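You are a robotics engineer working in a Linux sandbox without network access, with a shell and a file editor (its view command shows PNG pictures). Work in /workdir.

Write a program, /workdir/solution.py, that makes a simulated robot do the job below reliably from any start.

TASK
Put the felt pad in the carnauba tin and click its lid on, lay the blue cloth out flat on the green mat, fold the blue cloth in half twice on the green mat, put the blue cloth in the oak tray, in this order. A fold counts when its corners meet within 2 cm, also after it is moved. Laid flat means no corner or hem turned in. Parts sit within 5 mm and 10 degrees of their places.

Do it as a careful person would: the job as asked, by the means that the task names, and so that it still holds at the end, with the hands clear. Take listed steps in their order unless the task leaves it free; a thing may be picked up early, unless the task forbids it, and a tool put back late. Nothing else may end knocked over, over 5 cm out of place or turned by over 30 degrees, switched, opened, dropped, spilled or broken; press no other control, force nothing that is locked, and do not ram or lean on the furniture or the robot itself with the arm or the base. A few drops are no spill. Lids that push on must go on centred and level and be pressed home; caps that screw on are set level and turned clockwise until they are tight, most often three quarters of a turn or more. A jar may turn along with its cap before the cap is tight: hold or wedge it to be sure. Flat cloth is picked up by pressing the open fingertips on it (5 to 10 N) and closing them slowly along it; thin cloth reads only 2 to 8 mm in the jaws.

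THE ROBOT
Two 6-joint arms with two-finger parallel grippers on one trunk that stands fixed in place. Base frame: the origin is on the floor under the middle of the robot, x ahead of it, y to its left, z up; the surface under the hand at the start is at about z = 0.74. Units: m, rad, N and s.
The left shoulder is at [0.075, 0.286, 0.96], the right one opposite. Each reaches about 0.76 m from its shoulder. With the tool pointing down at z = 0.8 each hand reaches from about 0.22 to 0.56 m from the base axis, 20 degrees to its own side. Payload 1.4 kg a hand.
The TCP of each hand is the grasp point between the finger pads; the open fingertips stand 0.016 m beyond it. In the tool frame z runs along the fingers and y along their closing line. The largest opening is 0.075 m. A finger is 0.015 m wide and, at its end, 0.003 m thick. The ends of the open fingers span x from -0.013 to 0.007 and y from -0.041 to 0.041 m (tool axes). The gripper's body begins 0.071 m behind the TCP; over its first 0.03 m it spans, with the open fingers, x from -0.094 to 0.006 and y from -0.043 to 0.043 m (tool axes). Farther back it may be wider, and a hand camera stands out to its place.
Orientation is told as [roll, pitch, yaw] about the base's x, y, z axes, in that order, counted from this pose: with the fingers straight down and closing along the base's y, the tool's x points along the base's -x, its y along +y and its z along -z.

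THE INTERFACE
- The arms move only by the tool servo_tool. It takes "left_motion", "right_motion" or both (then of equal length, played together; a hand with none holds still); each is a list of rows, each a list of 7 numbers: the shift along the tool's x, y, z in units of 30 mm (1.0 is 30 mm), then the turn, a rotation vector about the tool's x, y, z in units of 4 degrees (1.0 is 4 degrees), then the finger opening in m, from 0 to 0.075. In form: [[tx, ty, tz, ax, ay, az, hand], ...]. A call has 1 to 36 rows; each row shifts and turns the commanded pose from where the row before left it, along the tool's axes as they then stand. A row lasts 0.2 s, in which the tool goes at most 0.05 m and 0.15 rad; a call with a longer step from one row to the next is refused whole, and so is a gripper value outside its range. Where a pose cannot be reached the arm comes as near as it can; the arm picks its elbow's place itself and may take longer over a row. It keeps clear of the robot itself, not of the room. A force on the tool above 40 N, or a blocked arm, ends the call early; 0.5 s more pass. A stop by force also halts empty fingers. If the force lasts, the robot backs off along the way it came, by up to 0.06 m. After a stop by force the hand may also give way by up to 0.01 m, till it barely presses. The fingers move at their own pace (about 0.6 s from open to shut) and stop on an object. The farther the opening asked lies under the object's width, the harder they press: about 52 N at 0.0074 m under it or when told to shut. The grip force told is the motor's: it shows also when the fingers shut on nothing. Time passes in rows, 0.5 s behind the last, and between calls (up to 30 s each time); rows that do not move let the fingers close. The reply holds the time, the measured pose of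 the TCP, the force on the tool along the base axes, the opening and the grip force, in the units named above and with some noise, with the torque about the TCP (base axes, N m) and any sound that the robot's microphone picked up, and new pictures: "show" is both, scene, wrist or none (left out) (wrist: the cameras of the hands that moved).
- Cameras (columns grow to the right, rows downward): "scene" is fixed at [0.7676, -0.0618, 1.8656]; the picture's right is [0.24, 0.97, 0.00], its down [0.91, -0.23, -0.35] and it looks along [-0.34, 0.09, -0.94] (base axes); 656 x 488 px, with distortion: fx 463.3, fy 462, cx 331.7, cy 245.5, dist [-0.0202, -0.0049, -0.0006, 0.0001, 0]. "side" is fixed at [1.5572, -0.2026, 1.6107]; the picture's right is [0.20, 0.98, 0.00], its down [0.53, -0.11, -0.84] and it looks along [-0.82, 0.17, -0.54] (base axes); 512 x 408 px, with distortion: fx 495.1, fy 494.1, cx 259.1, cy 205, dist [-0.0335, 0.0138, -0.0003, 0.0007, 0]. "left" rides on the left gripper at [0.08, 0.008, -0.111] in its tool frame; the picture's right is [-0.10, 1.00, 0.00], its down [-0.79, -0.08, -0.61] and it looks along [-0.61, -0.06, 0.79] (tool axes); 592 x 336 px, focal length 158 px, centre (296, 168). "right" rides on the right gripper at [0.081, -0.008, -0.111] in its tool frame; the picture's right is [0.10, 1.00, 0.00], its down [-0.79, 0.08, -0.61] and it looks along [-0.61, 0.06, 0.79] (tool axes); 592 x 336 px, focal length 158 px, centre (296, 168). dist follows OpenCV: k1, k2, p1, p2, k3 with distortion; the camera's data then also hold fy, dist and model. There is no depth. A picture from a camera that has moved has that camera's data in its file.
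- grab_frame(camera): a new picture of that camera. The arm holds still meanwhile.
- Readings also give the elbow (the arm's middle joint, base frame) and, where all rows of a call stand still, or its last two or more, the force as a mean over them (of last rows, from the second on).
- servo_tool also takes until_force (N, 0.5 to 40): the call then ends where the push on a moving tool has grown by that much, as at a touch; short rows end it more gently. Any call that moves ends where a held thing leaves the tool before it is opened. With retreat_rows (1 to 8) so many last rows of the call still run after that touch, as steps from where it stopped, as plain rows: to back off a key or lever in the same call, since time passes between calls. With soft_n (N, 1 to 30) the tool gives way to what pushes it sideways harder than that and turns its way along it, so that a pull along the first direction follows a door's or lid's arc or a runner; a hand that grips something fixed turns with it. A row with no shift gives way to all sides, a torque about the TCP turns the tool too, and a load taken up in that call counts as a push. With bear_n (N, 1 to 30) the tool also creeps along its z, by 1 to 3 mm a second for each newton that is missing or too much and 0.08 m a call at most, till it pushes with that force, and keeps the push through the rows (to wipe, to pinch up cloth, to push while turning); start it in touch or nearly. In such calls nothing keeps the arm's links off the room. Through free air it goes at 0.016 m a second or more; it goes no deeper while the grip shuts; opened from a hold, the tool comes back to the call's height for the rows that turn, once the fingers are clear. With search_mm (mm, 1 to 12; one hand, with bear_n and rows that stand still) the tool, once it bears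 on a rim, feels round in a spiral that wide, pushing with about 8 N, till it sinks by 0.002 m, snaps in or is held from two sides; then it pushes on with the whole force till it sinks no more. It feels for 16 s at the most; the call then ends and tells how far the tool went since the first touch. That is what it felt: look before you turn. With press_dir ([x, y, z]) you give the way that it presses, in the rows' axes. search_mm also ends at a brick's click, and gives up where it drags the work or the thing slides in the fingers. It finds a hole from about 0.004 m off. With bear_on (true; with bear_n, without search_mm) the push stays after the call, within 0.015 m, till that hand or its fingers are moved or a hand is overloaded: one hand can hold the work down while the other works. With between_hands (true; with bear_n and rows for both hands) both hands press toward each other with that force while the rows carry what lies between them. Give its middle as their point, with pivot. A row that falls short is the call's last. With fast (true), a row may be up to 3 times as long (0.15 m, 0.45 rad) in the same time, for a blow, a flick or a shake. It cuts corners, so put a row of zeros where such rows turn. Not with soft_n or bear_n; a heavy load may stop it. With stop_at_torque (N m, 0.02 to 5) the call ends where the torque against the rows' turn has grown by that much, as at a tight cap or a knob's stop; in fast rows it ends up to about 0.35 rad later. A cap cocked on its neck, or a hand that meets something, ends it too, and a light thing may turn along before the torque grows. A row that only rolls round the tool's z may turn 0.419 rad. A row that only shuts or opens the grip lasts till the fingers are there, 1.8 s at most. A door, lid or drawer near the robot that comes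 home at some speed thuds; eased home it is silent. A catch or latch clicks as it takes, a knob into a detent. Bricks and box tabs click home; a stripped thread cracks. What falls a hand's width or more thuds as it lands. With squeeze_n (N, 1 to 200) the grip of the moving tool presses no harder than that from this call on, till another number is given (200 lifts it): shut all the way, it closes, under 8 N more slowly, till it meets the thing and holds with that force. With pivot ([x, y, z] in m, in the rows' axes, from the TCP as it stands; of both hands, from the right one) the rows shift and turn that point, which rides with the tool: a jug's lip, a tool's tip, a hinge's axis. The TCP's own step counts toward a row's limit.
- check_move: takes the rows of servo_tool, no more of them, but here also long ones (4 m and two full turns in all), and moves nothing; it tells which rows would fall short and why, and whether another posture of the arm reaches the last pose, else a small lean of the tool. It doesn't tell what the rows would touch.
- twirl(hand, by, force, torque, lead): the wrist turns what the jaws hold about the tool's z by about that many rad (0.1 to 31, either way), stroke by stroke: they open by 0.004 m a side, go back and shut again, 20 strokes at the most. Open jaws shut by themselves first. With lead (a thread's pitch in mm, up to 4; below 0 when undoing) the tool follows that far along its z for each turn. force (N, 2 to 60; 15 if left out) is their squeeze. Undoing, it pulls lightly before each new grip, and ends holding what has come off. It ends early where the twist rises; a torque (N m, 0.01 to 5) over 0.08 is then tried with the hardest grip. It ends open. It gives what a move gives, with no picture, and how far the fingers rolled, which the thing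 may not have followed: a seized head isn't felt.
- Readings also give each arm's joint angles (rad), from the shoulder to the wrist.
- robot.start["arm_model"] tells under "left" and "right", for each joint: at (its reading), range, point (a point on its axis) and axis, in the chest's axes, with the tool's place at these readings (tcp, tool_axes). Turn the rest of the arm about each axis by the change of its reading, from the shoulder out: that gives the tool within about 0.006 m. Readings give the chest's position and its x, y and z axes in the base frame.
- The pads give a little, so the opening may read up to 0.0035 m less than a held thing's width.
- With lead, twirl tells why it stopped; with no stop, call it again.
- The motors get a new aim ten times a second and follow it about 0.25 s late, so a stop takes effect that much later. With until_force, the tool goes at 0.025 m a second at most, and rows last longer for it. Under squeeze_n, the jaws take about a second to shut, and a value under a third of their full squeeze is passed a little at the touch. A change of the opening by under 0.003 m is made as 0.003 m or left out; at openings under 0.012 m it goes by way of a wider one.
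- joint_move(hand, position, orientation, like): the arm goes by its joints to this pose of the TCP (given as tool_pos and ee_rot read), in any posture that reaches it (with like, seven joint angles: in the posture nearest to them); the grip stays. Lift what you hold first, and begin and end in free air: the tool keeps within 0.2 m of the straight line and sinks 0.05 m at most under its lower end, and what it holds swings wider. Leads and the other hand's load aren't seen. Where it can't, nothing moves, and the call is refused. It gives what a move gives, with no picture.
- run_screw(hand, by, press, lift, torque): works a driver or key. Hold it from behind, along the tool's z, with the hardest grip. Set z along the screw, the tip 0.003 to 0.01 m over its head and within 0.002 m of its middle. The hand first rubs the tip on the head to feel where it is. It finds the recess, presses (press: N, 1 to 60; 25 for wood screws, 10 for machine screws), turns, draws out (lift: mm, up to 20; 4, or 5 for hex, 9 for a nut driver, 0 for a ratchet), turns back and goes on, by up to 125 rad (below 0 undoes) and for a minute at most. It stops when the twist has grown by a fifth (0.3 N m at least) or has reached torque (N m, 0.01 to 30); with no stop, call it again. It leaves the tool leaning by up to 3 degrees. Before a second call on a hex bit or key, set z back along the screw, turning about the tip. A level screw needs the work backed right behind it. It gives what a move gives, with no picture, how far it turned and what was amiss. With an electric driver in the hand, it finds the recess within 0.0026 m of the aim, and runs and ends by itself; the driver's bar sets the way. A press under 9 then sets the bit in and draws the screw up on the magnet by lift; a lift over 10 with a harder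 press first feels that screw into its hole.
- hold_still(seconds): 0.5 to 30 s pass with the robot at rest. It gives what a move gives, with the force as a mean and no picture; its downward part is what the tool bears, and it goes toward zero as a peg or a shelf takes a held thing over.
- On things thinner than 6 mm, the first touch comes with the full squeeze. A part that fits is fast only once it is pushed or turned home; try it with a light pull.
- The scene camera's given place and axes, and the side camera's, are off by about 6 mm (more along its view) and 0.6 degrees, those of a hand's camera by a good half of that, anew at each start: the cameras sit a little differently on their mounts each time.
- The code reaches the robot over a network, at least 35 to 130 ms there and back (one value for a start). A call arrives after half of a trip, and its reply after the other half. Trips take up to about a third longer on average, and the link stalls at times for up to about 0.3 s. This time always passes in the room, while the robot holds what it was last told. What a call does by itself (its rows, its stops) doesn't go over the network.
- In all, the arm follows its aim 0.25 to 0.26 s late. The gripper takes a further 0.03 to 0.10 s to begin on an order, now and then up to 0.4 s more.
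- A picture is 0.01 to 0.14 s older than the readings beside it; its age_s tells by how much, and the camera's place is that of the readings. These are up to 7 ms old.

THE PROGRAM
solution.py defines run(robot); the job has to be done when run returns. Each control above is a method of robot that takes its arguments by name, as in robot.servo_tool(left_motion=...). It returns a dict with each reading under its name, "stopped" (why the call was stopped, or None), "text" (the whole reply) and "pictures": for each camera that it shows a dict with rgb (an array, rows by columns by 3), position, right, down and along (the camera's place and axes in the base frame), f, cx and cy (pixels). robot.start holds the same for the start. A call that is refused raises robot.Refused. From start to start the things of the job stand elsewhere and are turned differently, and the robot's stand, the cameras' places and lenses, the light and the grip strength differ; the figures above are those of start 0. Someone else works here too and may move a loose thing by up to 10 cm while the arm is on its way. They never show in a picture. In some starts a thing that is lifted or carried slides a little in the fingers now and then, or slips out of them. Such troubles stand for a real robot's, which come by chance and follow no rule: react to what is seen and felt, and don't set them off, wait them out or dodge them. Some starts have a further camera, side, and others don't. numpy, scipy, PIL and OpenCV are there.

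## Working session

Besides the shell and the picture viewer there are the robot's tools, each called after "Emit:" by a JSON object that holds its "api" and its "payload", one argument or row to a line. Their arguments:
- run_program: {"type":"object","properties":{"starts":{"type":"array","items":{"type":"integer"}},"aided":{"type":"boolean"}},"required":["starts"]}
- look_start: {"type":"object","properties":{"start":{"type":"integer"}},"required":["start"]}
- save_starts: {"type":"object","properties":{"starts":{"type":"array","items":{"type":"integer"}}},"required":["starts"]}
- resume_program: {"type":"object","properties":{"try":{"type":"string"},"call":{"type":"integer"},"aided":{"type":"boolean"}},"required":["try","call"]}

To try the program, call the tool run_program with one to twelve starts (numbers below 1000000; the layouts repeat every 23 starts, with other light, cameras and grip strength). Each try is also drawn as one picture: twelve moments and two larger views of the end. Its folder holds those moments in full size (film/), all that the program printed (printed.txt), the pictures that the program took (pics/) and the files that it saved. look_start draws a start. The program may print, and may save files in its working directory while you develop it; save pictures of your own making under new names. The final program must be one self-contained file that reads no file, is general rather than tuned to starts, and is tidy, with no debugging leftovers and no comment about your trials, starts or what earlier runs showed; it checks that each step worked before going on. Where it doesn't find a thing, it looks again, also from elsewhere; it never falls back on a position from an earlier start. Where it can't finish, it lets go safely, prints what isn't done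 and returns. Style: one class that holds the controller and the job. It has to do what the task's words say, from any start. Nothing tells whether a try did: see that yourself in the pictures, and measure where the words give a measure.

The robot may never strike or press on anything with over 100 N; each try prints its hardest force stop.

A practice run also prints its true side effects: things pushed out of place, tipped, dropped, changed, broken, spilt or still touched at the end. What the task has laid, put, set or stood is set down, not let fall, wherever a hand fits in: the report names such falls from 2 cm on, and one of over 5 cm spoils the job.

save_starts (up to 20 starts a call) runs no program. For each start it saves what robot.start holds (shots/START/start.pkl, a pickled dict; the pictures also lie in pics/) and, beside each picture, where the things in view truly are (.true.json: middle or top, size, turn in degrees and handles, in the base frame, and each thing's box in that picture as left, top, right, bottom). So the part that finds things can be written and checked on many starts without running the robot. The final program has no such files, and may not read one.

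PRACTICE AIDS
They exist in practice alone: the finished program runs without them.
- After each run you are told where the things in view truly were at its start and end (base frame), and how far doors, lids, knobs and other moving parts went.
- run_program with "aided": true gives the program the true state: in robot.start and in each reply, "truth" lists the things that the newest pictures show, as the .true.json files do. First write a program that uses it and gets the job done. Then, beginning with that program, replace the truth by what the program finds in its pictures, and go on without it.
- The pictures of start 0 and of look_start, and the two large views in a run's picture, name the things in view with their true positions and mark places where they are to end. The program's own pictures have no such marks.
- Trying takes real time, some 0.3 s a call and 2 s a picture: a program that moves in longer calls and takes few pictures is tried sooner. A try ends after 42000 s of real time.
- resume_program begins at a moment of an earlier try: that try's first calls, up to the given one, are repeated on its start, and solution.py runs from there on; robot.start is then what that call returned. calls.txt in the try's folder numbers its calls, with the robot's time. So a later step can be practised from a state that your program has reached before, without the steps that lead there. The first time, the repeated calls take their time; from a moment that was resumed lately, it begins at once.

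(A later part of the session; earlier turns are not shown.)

```bash
cd /workdir; wc -l src/*.py; cat src/10_head.py src/20_geom.py src/50_ctrl.py
```

```text
   66 src/10_head.py
  214 src/20_geom.py
  152 src/30_vision.py
   96 src/40_tray_vision.py
  123 src/42_cloth_vision.py
  243 src/50_ctrl.py
  246 src/60_tray.py
  457 src/70_cloth.py
    3 src/90_tail.py
 1600 total
"""Packs a waxing kit away: pad into the tin, lid on, cloth laid flat, folded twice, into the tray.

The mat's edges tie the scene camera and both arms into one frame, in which all places are told.
A pose is a 4 x 4 matrix with the tool's axes and the point between the fingertips.
"""
import re
from collections import namedtuple
from contextlib import suppress
from itertools import permutations, product

import cv2
import numpy as np
from scipy import ndimage
from scipy.interpolate import interp1d
from scipy.optimize import least_squares
from scipy.spatial.transform import Rotation

# The things of the job (m).
TABLE = 0.74
MAT = 0.44
CLOTH = 0.325
TRAY_FLOOR, LEDGE_TOP, TRAY_TOP = TABLE + 0.008, TABLE + 0.018, TABLE + 0.032
TRAY_INNER, TRAY_WALL, TRAY_OUTER, TRAY_LEDGE = 0.104, 0.109, 0.114, 0.198  # from the middle of its well
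RUN_UP = 0.31  # from the folded cloth to the middle of the well
Round = namedtuple("Round", "name radius height look bite squeeze", defaults=[None, None])
PAD = Round("felt pad", 0.0195, 0.019, "felt", bite=0.0065, squeeze=15)
TIN = Round("tin", 0.025, 0.032, "wax")  # as it stands out of the ledge
LID = Round("lid", 0.028, 0.013, "metal", bite=0.009, squeeze=200)
RIM = LEDGE_TOP + TIN.height
WAX = LEDGE_TOP + 0.0095  # what the pad lies on in the tin
SEAT = LEDGE_TOP + 0.023  # the lower edge of the lid on the tin
WOOD, BLUE = -0.25, 0.28  # against the mat, wood is less blue than the first, the cloth more than the second

# The robot.
SIDE = {"left": 1, "right": -1}
OTHER = {"left": "right", "right": "left"}
OPEN, WIDE_PINCH, PINCH = 0.075, 0.072, 0.038
INSET = 0.02  # from a corner of the cloth to the pinch
FEELING = np.array([[0, 0], [-2, 2], [-2, -2], [3, 0], [0, 4], [0, -4]]) / 1000  # steps aside where a part jams
# Ways of laying hanging cloth down (distance still to go, height): shallow while its hem lands.
LAYING = (0.45, 0.32), (0.27, 0.268), (0.17, 0.195), (0.05, 0.045), (0.0, 0.007)
HALVING = (0.26, 0.152), (0.125, 0.103), (0.042, 0.04), (0.0, 0.012)
ROW_TIME, ROW_SHIFT, ROW_TURN, MOST_ROWS = 0.2, 0.03, np.radians(4), 36
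UPPER_ARM, FOREARM, WRIST, ELBOW_SET = 0.264, 0.2522, 0.074, 0.2405
TIP_BEYOND_TCP = 0.016
TIP_FROM_WRIST = np.array([0.0441, 0.0, 0.1664 + TIP_BEYOND_TCP])
HAND_CAMERA = np.array([0.081, 0.0, -0.128])
OPEN_TIPS = np.array([[0.0058, -0.0395, 0.0], [0.0058, 0.0395, 0.0]])  # as the hand's camera sees them
JOINTS_LOW = np.array([-1.4, -1.2, 0.75, -1.45, 0.2, -1.95])
JOINTS_HIGH = np.array([1.4, 1.9, 2.9, 1.47, 2.95, 1.95])
JOINTS_SPARE = np.array([0.1, 0.1, 0.15, 0.06, 0.1, 0.1])
JOINT_STIFFNESS = np.array([80.0, 80.0, 80.0, 10.0, 10.0, 10.0])  # N m / rad
TILTS = sorted(0.04 * np.arange(-16, 43), key=abs)
FINGERS_DOWN = np.diag([-1.0, 1.0, -1.0])
UP = np.array([0.0, 0.0, 1.0])

# How an arm differs from its readings: joint offsets (6), sag (4), shift and turn of its
# mount (6), shift and turn of its camera (6). What is usual, and the spread about that.
USUAL_ERRORS = np.r_[0, 0.004, 0.009, 0, 0, 0, 0.001, 0, 0.0073, 0.002, 0, 0, 0, 0, -0.018, 0, np.zeros(6)]
ERROR_SPREAD = np.r_[0.006, 0.008, 0.008, 0.06, 0.02, 0.04, 0.0003, 0.0005, 0.001, 0.0015,
                     0.025, 0.02, 0.005, 0.003, 0.004, 0.01, 0.0025, 0.0025, 0.004, 0.006, 0.006, 0.006]

Square = namedtuple("Square", "corners tip apart")  # the folded cloth, its open corner, and the spread there
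Tip = namedtuple("Tip", "place angle inward yaw", defaults=[None])  # yaw: of the hand, if it matters


# ---------------------------------------------------------------- geometry

def turn(axis, angle):
    """Rotation about the x, y or z axis."""
    i, j = {"x": (1, 2), "y": (2, 0), "z": (0, 1)}[axis]
    matrix = np.eye(3)
    matrix[i, i] = matrix[j, j] = np.cos(angle)
    matrix[j, i], matrix[i, j] = np.sin(angle), -np.sin(angle)
    return matrix


def pose_of(point, axes):
    pose = np.eye(4)
    pose[:3, :3], pose[:3, 3] = axes, point
    return pose


def nudge(values):
    """The pose made by a shift and a rotation vector."""
    return pose_of(values[:3], cv2.Rodrigues(np.array(values[3:6], float))[0])


def placed(pose, point):
    return pose_of(point, pose[:3, :3])


def shifted(pose, shift):
    return placed(pose, pose[:3, 3] + shift)


def raised(poses, height):
    return {hand: shifted(pose, height * UP) for hand, pose in poses.items()}


def yaw_of(pose):
    """The heading of a tool, counted as if it were swung upright."""
    axes = pose[:3, :3] @ FINGERS_DOWN
    return np.arctan2(axes[1, 0] - axes[0, 1], axes[0, 0] + axes[1, 1])


def carried(pose, points):
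    return np.asarray(points) @ pose[:3, :3].T + pose[:3, 3]


def turn_between(first, second):
    return Rotation.from_matrix(first[:3, :3].T @ second[:3, :3]).as_rotvec()


def blend(first, second, part):
    axes = first[:3, :3] @ cv2.Rodrigues(turn_between(first, second) * part)[0]
    return pose_of(first[:3, 3] * (1 - part) + second[:3, 3] * part, axes)


def at_height(points, height):
    points = np.asarray(points, float)[..., :2]
    return np.concatenate([points, np.full(points.shape[:-1] + (1,), height)], axis=-1)


def length(vectors):
    return np.linalg.norm(vectors, axis=-1)


def unit(vectors):
    return vectors / (length(vectors)[..., None] + 1e-12)


def heading(angle):
    return np.stack([np.cos(angle), np.sin(angle)], axis=-1)


def bearing(vector):
    return np.arctan2(vector[..., 1], vector[..., 0])


def wrapped(angle, period=2 * np.pi):
    return (angle + period / 2) % period - period / 2


def from_frame(frame, points):
    """Points told in a frame (x, y, yaw) on the table, as places on the table."""
    return np.asarray(points) @ turn("z", frame[2])[:2, :2].T + frame[:2]


def into_frame(frame, points):
    return (np.asarray(points)[..., :2] - frame[:2]) @ turn("z", frame[2])[:2, :2]


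def rectangle(frame, size):
    """Corners in the order near right, far right, far left, near left (at yaw 0)."""
    return from_frame(frame, np.array([[-1, -1], [1, -1], [1, 1], [-1, 1]]) * np.asarray(size) / 2)


def line_between(poses):
    """The middle, bearing and length of the line from the right hand's pose to the left's."""
    left, right = (poses[hand][:2, 3] for hand in SIDE)
    return (left + right) / 2, bearing(left - right), length(left - right)


def sides_of(corners):
    return zip(corners, np.roll(corners, -1, axis=0))


def aside(first, second, points):
    """How far points lie to the left of the line from first to second."""
    return (points - first) @ heading(bearing(second - first) + np.pi / 2)


# ---------------------------------------------------------------- arms

def shoulder(hand):
    return np.array([0.06, 0.3 * SIDE[hand], 0.96])


def arm_pose(hand, joints):
    side = SIDE[hand]
    slopes = np.array([joints[1], joints[1] + joints[2] - ELBOW_SET, joints[1:4].sum()])
    links = np.array([UPPER_ARM, FOREARM, WRIST])
    swing = turn("z", -side * joints[0])
    wrist = swing @ [0.02 + links @ np.sin(slopes), 0, links @ np.cos(slopes)]
    axes = (swing @ turn("y", slopes[2] - np.pi) @ turn("x", side * (joints[4] - np.pi / 2))
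            @ turn("z", side * joints[5]) @ FINGERS_DOWN)
    return pose_of(shoulder(hand) + wrist + axes @ TIP_FROM_WRIST, axes)


def arm_joints(hand, pose):
    side = SIDE[hand]
    wrist = carried(pose, -TIP_FROM_WRIST) - shoulder(hand)
    swing = bearing(wrist)
    axes = turn("z", -swing) @ pose[:3, :3] @ FINGERS_DOWN
    lean = -np.arctan2(axes[0, 2], axes[2, 2])
    tilt = -np.arcsin(np.clip(axes[1, 2], -1, 1))
    roll = np.arctan2(axes[1, 0], axes[1, 1])
    out = length(wrist[:2]) - 0.02 - WRIST * np.sin(lean)
    up = wrist[2] + WRIST * np.cos(lean)
    cosine = (out ** 2 + up ** 2 - UPPER_ARM ** 2 - FOREARM ** 2) / (2 * UPPER_ARM * FOREARM)
    bend = np.arccos(np.clip(cosine, -1, 1))
    lift = np.arctan2(out, up) - np.arctan2(FOREARM * np.sin(bend), UPPER_ARM + FOREARM * np.cos(bend))
    elbow = bend + ELBOW_SET
    return np.array([-side * swing, lift, elbow, np.pi - lean - lift - elbow,
                     np.pi / 2 + side * tilt, side * roll])


def reaches(hand, pose):
    joints = arm_joints(hand, pose)
    return bool((joints > JOINTS_LOW).all() and (joints < JOINTS_HIGH).all())


def within_limits(hand, pose):
    joints, low = arm_joints(hand, pose), JOINTS_LOW - JOINTS_SPARE
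    drawn_in = max(0, low[2] - joints[2]) * np.array([0, -0.5, 1, -0.5, 0, 0])
    return arm_pose(hand, np.clip(joints + drawn_in, low, JOINTS_HIGH + JOINTS_SPARE))


def has_room(pose):
    """Whether a hand and its camera keep clear of the bench and of the robot's chest."""
    (x, y, z), camera = pose[:3, 3], carried(pose, HAND_CAMERA)
    off_chest = z > 0.9 or ((x > 0.235 or abs(y) > 0.48) and (camera[0] > 0.183 or abs(camera[1]) > 0.48))
    return off_chest and camera[2] > TABLE + 0.03


def true_pose(hand, joints, errors):
    """Where the hand is when its joints read so."""
    wrist_load = 1.3 * np.sin(joints[1:4].sum())
    elbow_load = wrist_load + 5 * np.sin(joints[1] + joints[2] - ELBOW_SET)
    shoulder_load = elbow_load + 8 * np.sin(joints[1])
    sag = [0, errors[6] * shoulder_load, errors[7] * elbow_load,
           errors[8] * wrist_load + errors[9] * np.tanh(10 * wrist_load), 0, 0]
    pose = shifted(arm_pose(hand, joints + errors[:6] + sag), -shoulder(hand))
    return shifted(nudge(errors[10:16]) @ pose, shoulder(hand))


def pushing(hand, pose, force):
    """The aim at which the soft joints bear on the fingertips with this force, and with no other."""
    joints = arm_joints(hand, pose)
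    levers = [(arm_pose(hand, joints + 1e-4 * step) - arm_pose(hand, joints))[:3, 3] / 1e-4 for step in np.eye(6)]
    return arm_pose(hand, joints + np.array(levers) @ force / JOINT_STIFFNESS)


def row_between(first, second, opening):
    """The row of servo_tool that leads from one pose to the next."""
    tcp = [0, 0, -TIP_BEYOND_TCP]
    shift = (carried(second, tcp) - carried(first, tcp)) @ first[:3, :3]
    return np.r_[shift / ROW_SHIFT, turn_between(first, second) / ROW_TURN, np.clip(opening, 0, OPEN)].tolist()


def rows_between(first, second, speed):
    return 1 + int(max(length(second[:3, 3] - first[:3, 3]) / (speed * ROW_TIME),
                       length(turn_between(first, second)) / 0.14))


def calmed(track):
    """A track of (pose, opening) averaged over one swing of the hanging cloth, so that it sets off none."""
    track = track[:1] + track + track[-1:] * 2
    points = ndimage.uniform_filter1d([pose[:3, 3] for pose, _ in track], 5, axis=0, mode="nearest")
    return [(placed(pose, point), opening) for (pose, opening), point in zip(track, points)]


def outward(hand, point):
    return bearing(np.asarray(point)[:2] - shoulder(hand)[:2])


def leaning(point, yaw, lean):
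    """Fingertips level with each other, leaning from straight down toward the heading yaw."""
    return pose_of(point, turn("z", yaw) @ turn("y", -lean) @ FINGERS_DOWN)


def turned(pose, angle):
    return pose_of(pose[:3, 3], turn("z", angle) @ pose[:3, :3])


def tilted(pose, toward, angle):
    return pose_of(pose[:3, 3], turn("z", toward) @ turn("y", -angle) @ turn("z", -toward) @ pose[:3, :3])


# ---------------------------------------------------------------- controller and job

class Job:
    """Drives both arms and does the job. A step that cannot be finished raises RuntimeError."""

    def __init__(self, robot):
        self.robot = robot
        self.clicked = False
        self.note(robot.start)
        self.aim = dict(self.read)
        self.grips = {}
        self.mount = {}
        self.opening = {hand: OPEN for hand in SIDE}
        self.errors = {hand: USUAL_ERRORS.copy() for hand in SIDE}
        self.scene_error = np.zeros(6)
        self.tint = {}
        self.gripper = {}
        self.scene = self.mat = self.spot = self.tray = self.home = self.entry = self.tin = self.square = None

    # ------------------------------------------------------------ moving

    def note(self, reply):
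        self.reading, self.read = reply, {}
        self.clicked |= any(sound in str(reply.get("heard")) for sound in ("snap", "click"))
        for hand in SIDE:
            axes = Rotation.from_euler("xyz", reply[hand + "_ee_rot"]).as_matrix() @ FINGERS_DOWN
            self.read[hand] = pose_of(reply[hand + "_tool_pos"] + TIP_BEYOND_TCP * axes[:, 2], axes)

    def corrected(self, hand, read):
        return true_pose(hand, arm_joints(hand, read), self.errors[hand])

    def as_read(self, hand, pose):
        """What the arm reads when the hand is truly at this pose."""
        read = pose
        for _ in range(3):
            joints = arm_joints(hand, read)
            read = arm_pose(hand, joints) @ np.linalg.inv(true_pose(hand, joints, self.errors[hand])) @ pose
        return read

    def pose(self, hand):
        return self.corrected(hand, self.read[hand])

    def aimed(self, hand):
        return self.corrected(hand, self.aim[hand])

    def tip(self, hand):
        return self.pose(hand)[:3, 3]

    def width(self, hand):
        return self.reading[hand + "_gripper_width"]

    def squeeze(self, hand):
        return self.reading[hand + "_grasp_force"]

    def can_reach(self, hand, pose):
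        return has_room(pose) and reaches(hand, self.as_read(hand, pose))

    def reaching(self, hand, point, lean=0.1, yaw=None):
        """A pose with level fingertips that leans as near to the given angle as the arm allows, or None."""
        yaw = outward(hand, point) if yaw is None else yaw
        poses = (leaning(point, yaw, lean + more) for more in TILTS)
        return next((pose for pose in poses if self.can_reach(hand, pose)), None)

    def nearest_to(self, hand, pose):
        """The pose in reach that comes nearest to this one: tilted if need be, else drawn in."""
        inward = at_height(unit([0.4, 0.3 * SIDE[hand]] - pose[:2, 3]), 0)
        for back, tilt in product(np.arange(0, 0.3, 0.01), TILTS):
            near = tilted(shifted(pose, back * inward), outward(hand, pose[:3, 3]), tilt)
            roll = SIDE[hand] * arm_joints(hand, near)[5]
            near = near @ nudge([0, 0, 0, 0, 0, roll - np.clip(roll, -1.8, 1.8)])
            if reaches(hand, near) and self.can_reach(hand, near):
                return near
        raise RuntimeError("a place lies out of reach")

    def play(self, tracks, **options):
        """Sends each hand's list of (pose as read, opening); tells whether it ran to its end.

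        A call also ends where cloth merely shifts in the fingers: then the rest is played.
        """
        while all(tracks.values()):
            motions = {hand + "_motion": [] for hand in tracks}
            for hand, track in tracks.items():
                for pose, opening in track[:MOST_ROWS]:
                    motions[hand + "_motion"].append(row_between(self.aim[hand], pose, opening))
                    self.aim[hand], self.opening[hand] = pose, opening
            self.note(self.robot.servo_tool(**motions, **options))
            shift = re.search(r"row (\d+).*left the tool", self.reading["stopped"] or "")
            tracks = {hand: track[int(shift[1]) - 1 if shift else MOST_ROWS:] for hand, track in tracks.items()}
            if self.reading["stopped"] or "out of reach" in self.reading["text"]:
                for hand in SIDE:
                    self.aim_here(hand)
                if not shift:
                    return False
                count = max(rows_between(self.aim[hand], track[0][0], 0.15) for hand, track in tracks.items())
                tracks = {hand: [(blend(self.aim[hand], track[0][0], row / count), track[0][1])
                                 for row in range(1, count)] + track for hand, track in tracks.items()}
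        return True

    def aim_here(self, hand):
        """Makes the hand's present pose its aim, which is unknown after a call that ended early."""
        self.aim[hand] = self.read[hand]
        with suppress(self.robot.Refused):
            self.note(self.robot.joint_move(hand=hand, position=self.reading[hand + "_tool_pos"],
                                            orientation=self.reading[hand + "_ee_rot"],
                                            like=self.reading[hand + "_joint angles"]))

    def move(self, ways, speed=0.22, opening=None, rows=1, rest=0, calm=False, **options):
        """Moves hands together, each straight through its list of poses (None: stay).

        The fingers go to the opening over the first stretch; a stretch has at least so many rows.
        """
        tracks = {hand: [] for hand in ways}
        now = {hand: (self.aim[hand], self.opening[hand]) for hand in ways}
        for stretch in zip(*ways.values()):
            goals = {hand: now[hand][0] if pose is None else within_limits(hand, self.as_read(hand, pose))
                     for hand, pose in zip(ways, stretch)}
            count = max(rows, *(rows_between(now[hand][0], goal, speed) for hand, goal in goals.items()))
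            for hand, goal in goals.items():
                pose, gap = now[hand]
                change = 0 if opening is None else opening - gap
                tracks[hand] += [(blend(pose, goal, row / count), gap + change * row / count)
                                 for row in range(1, count + 1)]
                now[hand] = tracks[hand][-1]
        if calm:
            tracks = {hand: calmed([(self.aim[hand], self.opening[hand])] + track) for hand, track in tracks.items()}
        return self.play({hand: track + track[-1:] * rest for hand, track in tracks.items()}, **options)

    def go(self, hand, *poses, **options):
        return self.move({hand: poses}, **options)

    def settle(self, goals, within=0.0015, tries=3):
        """Works off what friction leaves between free hands and goals near them."""
        for _ in range(tries):
            misses = {hand: goal[:3, 3] - self.tip(hand) for hand, goal in goals.items()}
            misses = {hand: miss for hand, miss in misses.items() if within < length(miss) < 0.03}
            if not misses:
                return
            self.play({hand: [(shifted(self.aim[hand], 0.85 * miss), self.opening[hand])] * 2
                       for hand, miss in misses.items()})

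    def travel(self, goals, height=TABLE + 0.11, **options):
        """Takes hands to their goals, crossing the bench at no less than this height."""
        ways = {}
        for hand, goal in goals.items():
            start = self.aimed(hand)
            joints = np.linspace(arm_joints(hand, start), arm_joints(hand, goal), 4)
            way = [start] + [arm_pose(hand, between) for between in joints[1:-1]] + [goal]
            ways[hand] = [shifted(pose, UP * max(0, height - pose[2, 3])) for pose in way] + [goal]
        return self.move(ways, **options)

    def park(self, *hands):
        """Opens the hands and swings them out to the sides, clear of the scene camera's view."""
        goals = {hand: self.reaching(hand, [0.18, 0.55 * SIDE[hand], 0.98]) for hand in hands or SIDE}
        goals = {hand: goal for hand, goal in goals.items() if length(goal[:3, 3] - self.tip(hand)) > 0.03}
        if goals and not self.travel(goals, opening=OPEN):
            for hand, goal in 2 * list(goals.items()):
                self.go(hand, shifted(self.pose(hand), 0.08 * unit(self.tip(hand) - self.tip(OTHER[hand])) * [1, 1, 0]))
                self.travel({hand: goal}, opening=OPEN)

    # ------------------------------------------------------------ looking

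    def look(self, camera):
        picture = self.robot.grab_frame(camera=camera)["pictures"][camera]
        rgb = np.asarray(picture["rgb"], np.float32)
        dist = picture.get("dist")
        view = {"rgb": rgb, "grey": rgb.mean(axis=2), "pose": camera_pose(picture),
                "focal": np.array([picture["f"], picture.get("fy") or picture["f"]]),
                "centre": np.array([picture["cx"], picture["cy"]]),
                "dist": np.zeros(5) if dist is None else np.array(dist, float),
                "blind": self.gripper.get(camera, np.zeros(rgb.shape[:2], bool))}
        if camera in SIDE:
            mount = self.mount.setdefault(camera, np.linalg.inv(self.read[camera]) @ view["pose"])
            self.read[camera] = view["pose"] @ np.linalg.inv(mount)  # a hand may creep on after a call
            view["joints"] = arm_joints(camera, self.read[camera])
            view["pose"] = self.pose(camera) @ mount @ nudge(self.errors[camera][16:])
        else:
            view["pose"] = view["pose"] @ nudge(self.scene_error)
        if self.tint.get(camera) is None:
            self.tint[camera] = mat_tint(view, self.mat)
        tint = self.tint[camera]
        view["colour"] = chroma(rgb) - ((-0.15, -0.22) if tint is None else tint)
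        view["blue"] = view["colour"][..., 1] - view["colour"][..., 0]
        return view

    def calibrate(self):
        """Finds the mat, then fits the scene camera and both arms to its edges."""
        for hand in SIDE:
            self.look(hand)
        self.park()
        for _ in range(3):
            self.tint.clear()
            view = self.look("scene")
            self.mat = find_mat(view)
            if self.mat is not None:
                break
        else:
            raise RuntimeError("the green mat was not found")
        self.fit_scene_camera(view)
        views = {hand: [] for hand in SIDE}
        for ahead, aside, height, twist, lean in ((-0.08, 0.32, 0.15, -0.7, 0.0), (0.1, 0.22, 0.16, -0.3, 0.3),
                                                  (0.0, 0.15, 0.2, 0.8, 0.2), (-0.1, 0.15, 0.16, 0.2, -0.1),
                                                  (-0.1, 0.2, 0.13, -0.1, 0.6)):
            goals = {}
            for hand, side in SIDE.items():
                point = at_height(from_frame(self.mat, [ahead, aside * side]), TABLE + height)
                goals[hand] = self.nearest_to(hand, leaning(point, outward(hand, point) + twist * side, lean))
            self.travel(goals, rest=1)
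            for hand in SIDE:
                views[hand].append(self.look(hand))
        for hand in SIDE:
            self.fit_arm(hand, views[hand])

    def fit_scene_camera(self, view):
        rays = sight_lines(view, mat_edge(view))
        spread = np.array([0.006, 0.006, 0.012, 0.01, 0.01, 0.01])

        def misfit(error):
            pixels = off_mat_edge(view["pose"] @ nudge(error * spread), rays, self.mat) * view["focal"][0]
            return np.r_[2 * pixels, error]

        self.scene_error = spread * least_squares(misfit, np.zeros(6), loss="soft_l1").x

    def fit_arm(self, hand, views):
        mount = self.mount[hand]
        self.gripper[hand], tips = gripper_shape(views, project({**views[0], "pose": mount}, OPEN_TIPS))
        sightings = [(view["joints"], sight_lines(view, mat_edge(view))) for view in views]

        def misfit(scaled, tolerance):
            errors = USUAL_ERRORS + ERROR_SPREAD * scaled
            camera = mount @ nudge(errors[16:])
            pixels = views[0]["focal"][0] * np.concatenate(
                [off_mat_edge(true_pose(hand, joints, errors) @ camera, rays, self.mat)
                 for joints, rays in sightings])
            off_tips = project({**views[0], "pose": camera}, OPEN_TIPS) - tips
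            return np.r_[scaled, 3 * off_tips.ravel(), 0.6 * tolerance * np.arctan(pixels / tolerance)]

        scaled = np.zeros(len(USUAL_ERRORS))
        for tolerance in (15, 4, 1.5):
            fit = least_squares(misfit, scaled, args=(tolerance,), ftol=1e-3, max_nfev=15)
            scaled = fit.x
        self.errors[hand] = USUAL_ERRORS + ERROR_SPREAD * scaled
        return np.median(abs(fit.fun[len(scaled):])) / 0.6
```

```bash
cd /workdir; cat src/70_cloth.py
```

```text
    # ------------------------------------------------------------ handling cloth

    def see_cloth(self):
        for _ in range(3):
            self.park()
            self.scene = self.look("scene")
            outline = cloth_outline(self.scene, self.mat)
            if outline is not None:
                return outline
        raise RuntimeError("the blue cloth was not found")

    def sweep(self, *stations, **options):
        """Takes hands through stations, each of which gives every hand's pose."""
        return self.move({hand: [station[hand] for station in stations] for hand in stations[0]}, **options)

    def grip_at(self, hand, tip, inset=INSET, lean=0.1):
        """The pose on the bench that closes as nearly across a tip of the cloth as the arm allows, or None."""
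        point = tip.place + inset * tip.inward
        point = at_height(point, level_at(self.tray, point))
        facing = outward(hand, point)
        twist = wrapped(bearing(tip.inward) - facing, np.pi) if tip.yaw is None else wrapped(tip.yaw - facing)
        for share in np.linspace(1, 0, 21):
            pose = self.reaching(hand, point, lean, facing + share * twist)
            if pose is not None:
                return pose
        return None

    def arms_clear(self, *stations):
        """Whether the arms keep clear of each other in these stations, with a finger's width to spare."""
        motions = {}
        with suppress(RuntimeError, self.robot.Refused):
            for hand, side in SIDE.items():
                poses = [self.as_read(hand, self.nearest_to(hand, shifted(each[hand], [0, -0.01 * side, 0])))
                         for each in stations]
                motions[hand + "_motion"] = [row_between(*step, OPEN) for step in zip([self.aim[hand]] + poses, poses)]
            return "other arm" not in self.robot.check_move(**motions)["text"]
        return False

    def hover(self, grips, opening):
        """Brings the hands, from outside, to just above their grips; tells whether they got there."""
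        middle = np.mean([pose[:3, 3] for pose in grips.values()], axis=0)
        apart = {hand: shifted(pose, 0.05 * UP + (0.12 - min(length(pose[:3, 3] - middle), 0.12))
                               * unit(pose[:3, 3] - middle)) for hand, pose in grips.items()}
        there = all(length(self.tip(hand) - pose[:3, 3]) < 0.04 for hand, pose in grips.items())
        if not (there or self.travel(apart, opening=opening, height=TABLE + 0.08)):
            return False
        self.sweep(raised(grips, 0.019), opening=opening)
        self.settle(raised(grips, 0.016), within=0.002, tries=2)
        self.grips.update(grips)
        return True

    def shut_slowly(self, *hands, opening=0.008):
        rows = int((self.opening[hands[0]] - opening) / 0.0059)
        self.sweep(dict.fromkeys(hands), opening=opening, rows=rows, squeeze_n=200)

    def tighten(self, hands, force):
        """Shuts the fingers step by step, only until they hold so hard: a crushed tuck does not fall open again."""
        for opening in (0.008, 0.0048, 0.0016):
            loose = [hand for hand in hands if self.squeeze(hand) < force and self.opening[hand] > opening + 0.003]
            if loose:
                self.sweep(dict.fromkeys(loose), opening=opening)

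    def nip(self, grips, force):
        """Presses the open fingers on the cloth, closes them along it and lifts the tuck."""
        self.sweep(grips, {hand: pushing(hand, pose, -force * UP) for hand, pose in grips.items()}, rows=2)
        self.shut_slowly(*grips)
        self.tighten(grips, 7)
        self.sweep(raised(grips, 0.002))
        self.tighten(grips, 3)
        self.sweep(raised(grips, 0.02), rows=2)

    def pinch(self, tips, inset=INSET, opening=PINCH, lean=0.1):
        """Pinches the cloth up at each hand's tip, deeper and wider where that fails; tells whether all hold."""
        for more in (0.0, 0.005, 0.012):
            grips = {hand: self.grip_at(hand, tip, inset + more, lean) for hand, tip in tips.items()
                     if not (more and self.holding(hand))}
            if not grips or any(pose is None for pose in grips.values()):
                break
            if not self.hover(grips, min(opening + 2 * more, WIDE_PINCH)):
                break
            self.nip(grips, 6.5 + 200 * more)
        return self.holding(*tips)

    def holding(self, *hands):
        return all(0.0008 < self.width(hand) < 0.025 and self.squeeze(hand) > 0.6 for hand in hands)

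    def let_go(self, *hands, opening=PINCH):
        self.sweep(dict.fromkeys(hands), opening=opening)
        self.withdraw(*hands)

    def set_down(self, *hands, opening=PINCH):
        """Lets go of the cloth; where a carry ended early, only after lowering it onto the bench."""
        for hand in hands:
            x, y, height = self.tip(hand) - TABLE * UP
            if height > 0.03 and self.holding(hand):
                place = [np.clip(x, self.mat[0] - 0.05, 0.58), max(y, self.mat[1] - 0.05)]
                self.carry([{hand: placed(self.pose(hand), at_height(place, TABLE + up))} for up in (height, 0.015)])
        self.let_go(*hands, opening=opening)

    def withdraw(self, *hands):
        self.sweep({hand: shifted(self.aimed(hand), 0.02 * UP - 0.03 * self.aimed(hand)[:3, 2]) for hand in hands},
                   speed=0.12)

    def carry(self, stations, speed=0.2):
        """Takes hands smoothly through stations, as nearly as they reach; tells whether all still hold."""
        steps = []
        for first, second in zip([{hand: self.aimed(hand) for hand in stations[0]}] + stations, stations):
            count = max(rows_between(first[hand], second[hand], 0.95 * speed) for hand in first)
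            steps += [{hand: self.nearest_to(hand, blend(first[hand], second[hand], (row + 1) / count))
                       for hand in first} for row in range(count)]
        return self.sweep(*steps, speed=speed, calm=True) and self.holding(*stations[0])

    def lined_up(self, middle, angle, gap, height, tilt=0.0):
        """A station for both hands on such a line, set against it as at the pinch, then tilted about it."""
        station, change = {}, angle - line_between(self.grips)[1]
        for hand, side in SIDE.items():
            yaw = yaw_of(self.grips[hand])
            pose = tilted(turned(self.grips[hand], np.clip(yaw + change, -2.2, 2.2) - yaw), angle - np.pi / 2, tilt)
            station[hand] = placed(pose, at_height(middle + side * gap / 2 * heading(angle), TABLE + height))
        return station

    def hoisting(self, middle, gap, height):
        """Stations that lift what both hands hold until it hangs, and bring them abreast."""
        first_middle, first_angle, _ = line_between(self.grips)
        return [self.lined_up(first_middle + moved * (middle - first_middle),
                              first_angle + swung * wrapped(np.pi / 2 - first_angle), gap, height)
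                for moved, swung in ((0.4, 0.3), (0.7, 0.7), (1.0, 1.0))]

    def stretch(self):
        """Draws the hands apart until the cloth between them is taut; tells how far apart that is."""
        for _ in range(10):
            self.sweep({hand: shifted(self.aimed(hand), [0, 0.015 * side, 0]) for hand, side in SIDE.items()}, rows=2)
            gap = self.tip("left")[1] - self.tip("right")[1]
            if self.aimed("left")[1, 3] - self.aimed("right")[1, 3] - gap > 0.014 or not self.holding(*SIDE):
                break
        return gap

    def hang_out(self, tips):
        """Lifts the cloth by the first of the tips in reach and draws it out, so that its farthest corner trails."""
        x, y = self.spot[0] - 0.02, max(self.mat[1] - 0.09, -0.15)
        for hand, tip in product(SIDE, tips):
            if self.grip_at(hand, tip) is not None:
                if self.pinch({hand: tip}):
                    way = [(np.clip(y, tip.place[1] - 0.2, tip.place[1] + 0.1), 0.47), (y, 0.47), (y + 0.08, 0.4),
                           (y + 0.4, 0.06), (y + 0.48, 0.01)]
                    self.carry([{hand: leaning([x, across, TABLE + height], -0.6 * SIDE[hand], 0.1)}
                                for across, height in way])
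                return self.set_down(hand)
        raise RuntimeError("the cloth lies out of reach")

    def laying(self, way, start, end):
        """Places and heights through which to lay hanging cloth down this way, along x from start to end."""
        span = np.clip(start, max(0.26, self.mat[0] - MAT / 2 - 0.02), 0.73) - end[0]
        return [(end + [np.clip(span, -to_go, to_go), 0], height) for to_go, height in way]

    def lay_out(self, tips, way):
        """Lifts the cloth by two tips, stretches it and lays it down along the way."""
        if self.pinch(tips):
            gap = max(line_between(self.grips)[2] - 0.035, 0.16)
            if self.carry(self.hoisting(way[0][0], gap, way[0][1] + 0.015)):
                gap = self.stretch() - 0.012
            self.carry([self.lined_up(place, np.pi / 2, gap, height) for place, height in way], 0.16)
        self.set_down(*SIDE)

    def plan_lay(self, outline, spent, turn_over):
        """The best tips that both hands can lay the cloth out by and the way to lay it, or None."""
        for flaws, tips, beyond in pairs_of(outline, spent):
            self.grips = {hand: self.grip_at(hand, tip) for hand, tip in tips.items()}
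            if flaws < 0.19 and all(pose is not None for pose in self.grips.values()):
                inward = beyond != turn_over
                if flaws < 0.1 and spread_of(outline) > 0.55:
                    far = min(self.mat[0] + 0.04, max(0.48, self.spot[0]))
                    end = [self.spot[0] - 0.147 if inward else far + 0.147, self.spot[1]]
                else:
                    end = [self.spot[0] - 0.147 if inward else max(0.64, self.mat[0] + 0.11), max(0, self.mat[1] + 0.08)]
                way = self.laying(LAYING, 1.0 * inward, np.array(end))
                gap = max(line_between(self.grips)[2] - 0.035, 0.16)
                if self.arms_clear(raised(self.grips, 0.08), self.grips, *self.hoisting(way[0][0], gap, way[0][1]),
                                   self.lined_up(way[-1][0], np.pi / 2, gap, 0.02)):
                    return tips, way
        return None

    def stroke(self, hand, tip, inset, height):
        """Passes the shut fingers low over the cloth and out over its tip, which opens what is curled on top."""
        grip = self.grip_at(hand, tip)
        poses = [self.reaching(hand, at_height(tip.place + step * tip.inward, height), yaw=yaw_of(grip))
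                 for step in np.linspace(inset, -0.01, 8)]
        poses = [pose for pose in poses if pose is not None]
        self.go(hand, shifted(self.pose(hand), 0.02 * UP), shifted(poses[0], 0.035 * UP), shifted(poses[0], 0.012 * UP))
        self.settle({hand: shifted(poses[0], 0.008 * UP)}, within=0.003, tries=2)
        self.go(hand, *poses, speed=0.06)
        self.go(hand, shifted(poses[-1], 0.04 * UP), shifted(grip, 0.04 * UP))

    def smooth(self, outline, left, right):
        """Strokes two opposite corners open, one after the other, then presses on both and draws them outward."""
        corners, short = four_corners(outline)[0], dict(zip(SIDE, shortfalls(outline)[[left, right]]))
        tips = {"left": corner_tip(corners, left), "right": corner_tip(corners, right)}
        grips = {hand: self.grip_at(hand, tip) for hand, tip in tips.items()}
        if any(pose is None for pose in grips.values()) or not self.travel(raised(grips, 0.04), opening=0.0):
            return
        for hand, other in OTHER.items():
            pin = self.grip_at(other, tips[other], 2 * short[other] + 0.04)
            if short[hand] > 0.009 and pin is not None:
                self.go(other, shifted(pin, 0.04 * UP), pin, pushing(other, pin, -10 * UP), speed=0.1, rows=2)
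                self.stroke(hand, tips[hand], 2 * short[hand] + 0.03, TABLE + 0.003)
                self.go(other, pin, shifted(pin, 0.04 * UP), shifted(grips[other], 0.04 * UP))
        self.sweep(raised(grips, 0.02))
        self.settle(raised(grips, 0.02), within=0.003, tries=1)
        out = {hand: at_height(-tip.inward, 0) for hand, tip in tips.items()}
        self.sweep(grips, {hand: pushing(hand, pose, -4 * UP) for hand, pose in grips.items()},
                   *({hand: pushing(hand, shifted(pose, far * out[hand]), pull * out[hand] - 4 * UP)
                      for hand, pose in grips.items()} for far, pull in ((0.015, 2), (0.006, 0))), rows=3)
        self.sweep(raised({hand: self.pose(hand) for hand in SIDE}, 0.04))

    def dress(self, outline):
        """Smooths the open cloth, from its bluntest corner on, for as long as that helps; gives its outline."""
        diagonals = [(2, 0), (3, 1)] * 3
        history = [1.0, 1.0]
        for left, right in diagonals[shortfalls(outline).argmax() % 2:]:
            history.append(misshape(outline, (CLOTH, CLOTH)))
            if not is_open(outline) or history[-1] < 0.0045 or history[-1] > history[-3] - 0.004:
                break
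            self.smooth(outline, left, right)
            outline = self.see_cloth()
        return outline

    def flatten(self):
        """Lays the cloth out again and again, by the best corners that show, until it lies flat on the mat.

        A corner that stroking does not open is turned under: then the next lay turns the cloth over.
        """
        outline, spent, tries = self.see_cloth(), [], 0
        for attempt in range(20):
            turn_over = is_open(outline) and shortfalls(outline).max() > 0.01
            worth_laying = tries < 8 and (attempt or spread_of(outline) > 0.45)
            plan = self.plan_lay(outline, spent, turn_over) if worth_laying else None
            if plan is None:
                self.hang_out(sorted(tips_of(outline), key=lambda tip: 0.1 * near_any(tip, spent)
                                     - length(tip.place - outline.mean(axis=0))))
                spent, tries = [self.tip("left")[:2]], 0
            else:
                self.lay_out(*plan)
                spent, tries = [self.tip(hand)[:2] for hand in SIDE], tries + 1
            outline = self.dress(self.see_cloth())
            corners = four_corners(outline)[0]
            if misshape(outline, (CLOTH, CLOTH)) <= 0.007 and abs(into_frame(self.mat, corners)).max() < MAT / 2:
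                return corners
        raise RuntimeError("the cloth would not lie flat")

    def halve(self, corners, lean, run):
        """Lifts the cloth by its middle line, so that the halves hang together, and lays them down over this run."""
        tips = halving_line(self.scene, corners)
        grips = {hand: self.grip_at(hand, tip, 0.018, lean) for hand, tip in tips.items()}
        if any(pose is None for pose in grips.values()) or not self.hover(grips, WIDE_PINCH):
            raise RuntimeError("the middle of the cloth is out of reach")
        if self.pinch({hand: halving_line(self.look(hand), corners)[hand] for hand in SIDE}, 0.018, WIDE_PINCH, lean):
            middle, _, gap = line_between(self.grips)
            end = np.array([max(0.37, self.mat[0] - 0.17), middle[1]])
            way = self.laying(HALVING, end[0] + run, end)
            if self.carry(self.hoisting(way[0][0], gap + 0.004, way[0][1] + 0.025)):
                self.carry([self.lined_up(place, np.pi / 2, gap + 0.004, height, 0.7) for place, height in way], 0.12)
        self.set_down(*SIDE, opening=0.024)

    def swivel(self, corners, goal):
        """Presses on two opposite corners of the halved cloth and turns it on the mat, till its fold lies on the right."""
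        middle, angle = corners.mean(axis=0), np.pi / 2 - bearing(corners[1:3].mean(axis=0) - corners.mean(axis=0))
        tips = {"left": corner_tip(corners, 2), "right": corner_tip(corners, 0)}
        stations, pressed = [], []
        for part in np.linspace(0, 1, 21):
            frame = np.r_[middle + part * (goal - middle), part * angle]
            points = {hand: from_frame(frame, tip.place + 0.045 * tip.inward - middle) for hand, tip in tips.items()}
            stations.append({hand: self.nearest_to(hand, leaning(at_height(point, TABLE + 0.003),
                                                                 frame[2] - 0.8 - 0.5 * SIDE[hand], 0.0))
                             for hand, point in points.items()})
            pressed.append({hand: pushing(hand, pose, at_height(unit(points[hand] - frame[:2]), -6))
                            for hand, pose in stations[-1].items()})
        self.travel(raised(stations[0], 0.025), opening=0.0)
        self.sweep(stations[0], pressed[0], rows=2)
        self.sweep(*pressed, speed=0.1)
        self.sweep(stations[-1], raised(stations[-1], 0.04))
        self.park("left")

    def fold_over(self, corners, opening=0.058):
        """Takes the near end of the halved cloth by both corners and lays it on the far end."""
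        along = unit(corners[1] + corners[2] - corners[0] - corners[3])
        across = {hand: heading(bearing(along) - side * np.pi / 2) for hand, side in SIDE.items()}

        def tips_at(places):
            return {hand: Tip(place + (opening / 2 - 0.005) * along, np.pi, across[hand], bearing(across[hand]))
                    for hand, place in zip(SIDE, places)}

        def close_up(*indices):
            return [outer_corners(self.look(hand), corner_tip(corners, index), TABLE + 0.004).mean(axis=0)
                    for hand, index in zip(SIDE, indices)]

        def station(places, back, height):
            return {hand: placed(self.grips[hand], at_height(place - back * along + 0.014 * across[hand], TABLE + height))
                    for hand, place in zip(SIDE, places)}

        grips = {hand: self.grip_at(hand, tip, 0.018, 0.45) for hand, tip in tips_at(corners[[3, 0]]).items()}
        if any(pose is None for pose in grips.values()) or not self.hover(grips, opening):
            raise RuntimeError("the end of the cloth is out of reach")
        ends = corners[[2, 1]]
        if (self.pinch(tips_at(close_up(3, 0)), 0.018, opening, 0.45)
                and self.carry([station(ends, back, height) for back, height in ((0.28, 0.05), (0.22, 0.07), (0.15, 0.07))], 0.1)):
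            ends, tuck = close_up(2, 1), opening - 0.005
            if self.carry([station(ends, tuck + 0.012, 0.035), station(ends, tuck, 0.018)], 0.1):
                self.settle({hand: self.nearest_to(hand, pose) for hand, pose in station(ends, tuck, 0.018).items()}, 0.002, 2)
                self.sweep({hand: self.nearest_to(hand, pose) for hand, pose in station(ends, tuck - 0.015, 0.016).items()},
                           opening=0.03, rows=4)
                self.carry([station(ends, -0.005, 0.016)], 0.06)
        self.set_down(*SIDE, opening=0.03)

    def steer(self, places, angle):
        """Presses the open fingers on the folded cloth and slides it through the places, turning it on the first leg."""
        places = np.concatenate([np.linspace(first, second, 16) for first, second in zip(places, places[1:])])
        yaw = (outward("right", places[0]) + outward("right", places[-1]) - angle) / 2
        poses = [self.reaching("right", at_height(place, level_at(self.tray, place) + 0.006),
                               yaw=yaw + angle * min(step / 15, 1)) for step, place in enumerate(places)]
        if all(pose is not None for pose in poses) and self.travel({"right": shifted(poses[0], 0.025 * UP)}, opening=OPEN):
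            self.go("right", poses[0], pushing("right", poses[0], -6 * UP), rows=2)
            self.go("right", *(pushing("right", pose, -6 * UP) for pose in poses), speed=0.1, rest=1)
            self.go("right", shifted(self.pose("right"), 0.04 * UP))

    def see_square(self, opening):
        """Finds the folded cloth, whose open corner lies at about this bearing from its middle."""
        outline = self.see_cloth()
        if misshape(outline, (CLOTH / 2, CLOTH / 2)) > 0.03:
            raise RuntimeError("the cloth is not folded square")
        corners = four_corners(outline)[0]
        corners = np.roll(corners, -np.argmax(corners @ heading(opening)), axis=0)
        ends = outer_corners(self.scene, corner_tip(corners, 0), level_at(self.tray, corners[0]) + 0.004)
        tip = Tip(ends.mean(axis=0), np.pi / 2, unit(corners[2] - ends.mean(axis=0)))
        self.square = Square(corners, tip, length(ends[0] - ends[1]))

    def gather(self, tip, toward):
        """Shuts the fingers on the open corner from beside it, which brings the four corners together.

        The hand is turned to suit a way toward that place. Gives its pose.
        """
        place = tip.place + 0.015 * tip.inward
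        facing = outward("right", (place + toward) / 2)
        grip = self.grip_at("right", tip._replace(yaw=facing + wrapped(bearing(tip.inward) - facing, np.pi)), 0.015, 0.0)
        if grip is None:
            raise RuntimeError("the corner of the cloth is out of reach")
        self.hover({"right": grip}, OPEN)
        self.go("right", grip, pushing("right", grip, -3 * UP), rows=2)
        self.shut_slowly("right", opening=0.014)
        self.go("right", shifted(grip, 0.001 * UP))
        self.tighten(["right"], 3)
        return grip

    def tow(self, tip, way):
        """Draws the folded cloth by its open corner through (place, height) of the way, then pats the corner down."""
        grip = self.gather(tip, way[-1][0])
        self.carry([{"right": placed(grip, at_height(*step))} for step in way], 0.08)
        self.go("right", None, opening=0.04)
        place = self.tip("right")[:2] - 0.007 * tip.inward
        pat = self.nearest_to("right", placed(grip, at_height(place, level_at(self.tray, place) + 0.008)))
        inside = shifted(pat, at_height(0.04 * tip.inward, 0.004))
        self.go("right", shifted(pat, 0.035 * UP))
        self.go("right", shifted(inside, 0.03 * UP), opening=0.008, rows=3)
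        self.go("right", inside, pat, pushing("right", pat, -3 * UP), speed=0.06, rows=2)
        self.go("right", shifted(pat, 0.04 * UP))

    def square_up(self):
        """Lifts the open corner, gathered, until the layers have slid into line."""
        for within in (0.015, 0.017, 0.019):
            if self.square.apart < within:
                return
            tip = self.square.tip
            level, frame = level_at(self.tray, tip.place), np.r_[tip.place, bearing(tip.inward)]
            self.tow(tip, [(from_frame(frame, step[:2]), level + step[2])
                           for step in ((0.035, 0, 0.07), (0.035, 0.025, 0.07), (0.035, -0.025, 0.07),
                                        (0.035, 0, 0.07), (0.008, 0, 0.006))])
            self.see_square(bearing(-tip.inward))
        if self.square.apart > 0.023:
            raise RuntimeError("the corners of the cloth do not meet")

    def line_up(self):
        """Slides and turns the folded cloth, a little at a time, until it points at the tray's corner."""
        way = self.tray[2] + self.entry
        start = self.tray[:2] + RUN_UP * heading(way)
        for _ in range(7):
            middle, opening = self.square.corners.mean(axis=0), bearing(-self.square.tip.inward)
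            angle = wrapped(way + np.pi - opening)
            if abs(angle) < 0.1 and length(middle - start) < 0.015:
                break
            goal = start if abs(angle) < 1.15 else (middle + start) / 2
            angle = np.clip(angle, -1.15, 1.15)
            self.steer([middle, [goal[0], max(middle[1], goal[1])], goal], angle)
            self.see_square(opening + 0.6 * angle)

    # ------------------------------------------------------------ the job

    def fold_twice(self, corners):
        self.halve(corners, 0.1, 0.26)
        outline = self.see_cloth()
        if misshape(outline, (CLOTH / 2, CLOTH)) > 0.016:
            raise RuntimeError("the first fold is crooked")
        self.swivel(four_corners(outline)[0], [self.spot[0], np.clip(0, self.mat[1] - 0.1, self.mat[1] + 0.1)])
        outline = self.see_cloth()
        if misshape(outline, (CLOTH, CLOTH / 2)) > 0.02:
            raise RuntimeError("the halved cloth would not turn")
        self.fold_over(four_corners(outline)[0])
        self.see_square(np.pi / 4)
        self.square_up()

    def fold_cloth(self):
        """Lays the cloth flat and folds it twice, from the beginning again where a fold goes wrong."""
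        self.slide_tray(self.plan_bench())
        for _ in range(4):
            corners = self.flatten()
            with suppress(RuntimeError):
                return self.fold_twice(corners)
        raise RuntimeError("the folds would not come out straight")

    def stow_cloth(self):
        back = heading(self.tray[2] + self.entry)
        for _ in range(3):
            self.line_up()
            tip = self.square.tip
            self.tow(tip, [(tip.place + 0.015 * back, TABLE + 0.06), (self.tray[:2] + 0.05 * back, TABLE + 0.06),
                           (self.tray[:2] - 0.03 * back, TABLE + 0.04), (self.tray[:2] - 0.092 * back, TABLE + 0.014)])
            self.see_square(bearing(-back))
            if abs(into_frame(self.tray, self.square.corners)).max() < TRAY_OUTER:
                return self.square_up()
        raise RuntimeError("the cloth would not go into the tray")

    def survey(self):
        self.calibrate()
        self.spot = np.clip([0.44, 0], self.mat[:2] - 0.035, self.mat[:2] + 0.03)
        self.see_tray(self.mat[:2] - [0, 0.33])
        self.home = self.tray

    def tidy_up(self):
        """Lets go of what is still held, slides the tray back to where it stood and takes the hands away."""
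        held = [hand for hand in SIDE if self.reading[hand + "_grasp_force"] > 1.5]
        if held and self.mat is not None:
            self.set_down(*held, opening=OPEN)
        if self.home is not None:
            self.see_tray(self.tray[:2])
            self.slide_tray(self.home)
        self.park()

    def run(self):
        steps = [(self.survey, "finding the things"), (self.put_pad_in_tin, "pad into the tin"),
                 (self.put_lid_on, "lid on the tin"), (self.fold_cloth, "cloth laid flat and folded twice"),
                 (self.stow_cloth, "cloth into the tray")]
        for todo in (steps, [(self.tidy_up, "tray back in its place, hands clear")]):
            try:
                while todo:
                    todo[0][0]()
                    todo.pop(0)
            except (RuntimeError, self.robot.Refused) as trouble:
                print(f"Stopped: {trouble}. Not done: {'; '.join(name for _, name in todo)}.")
```

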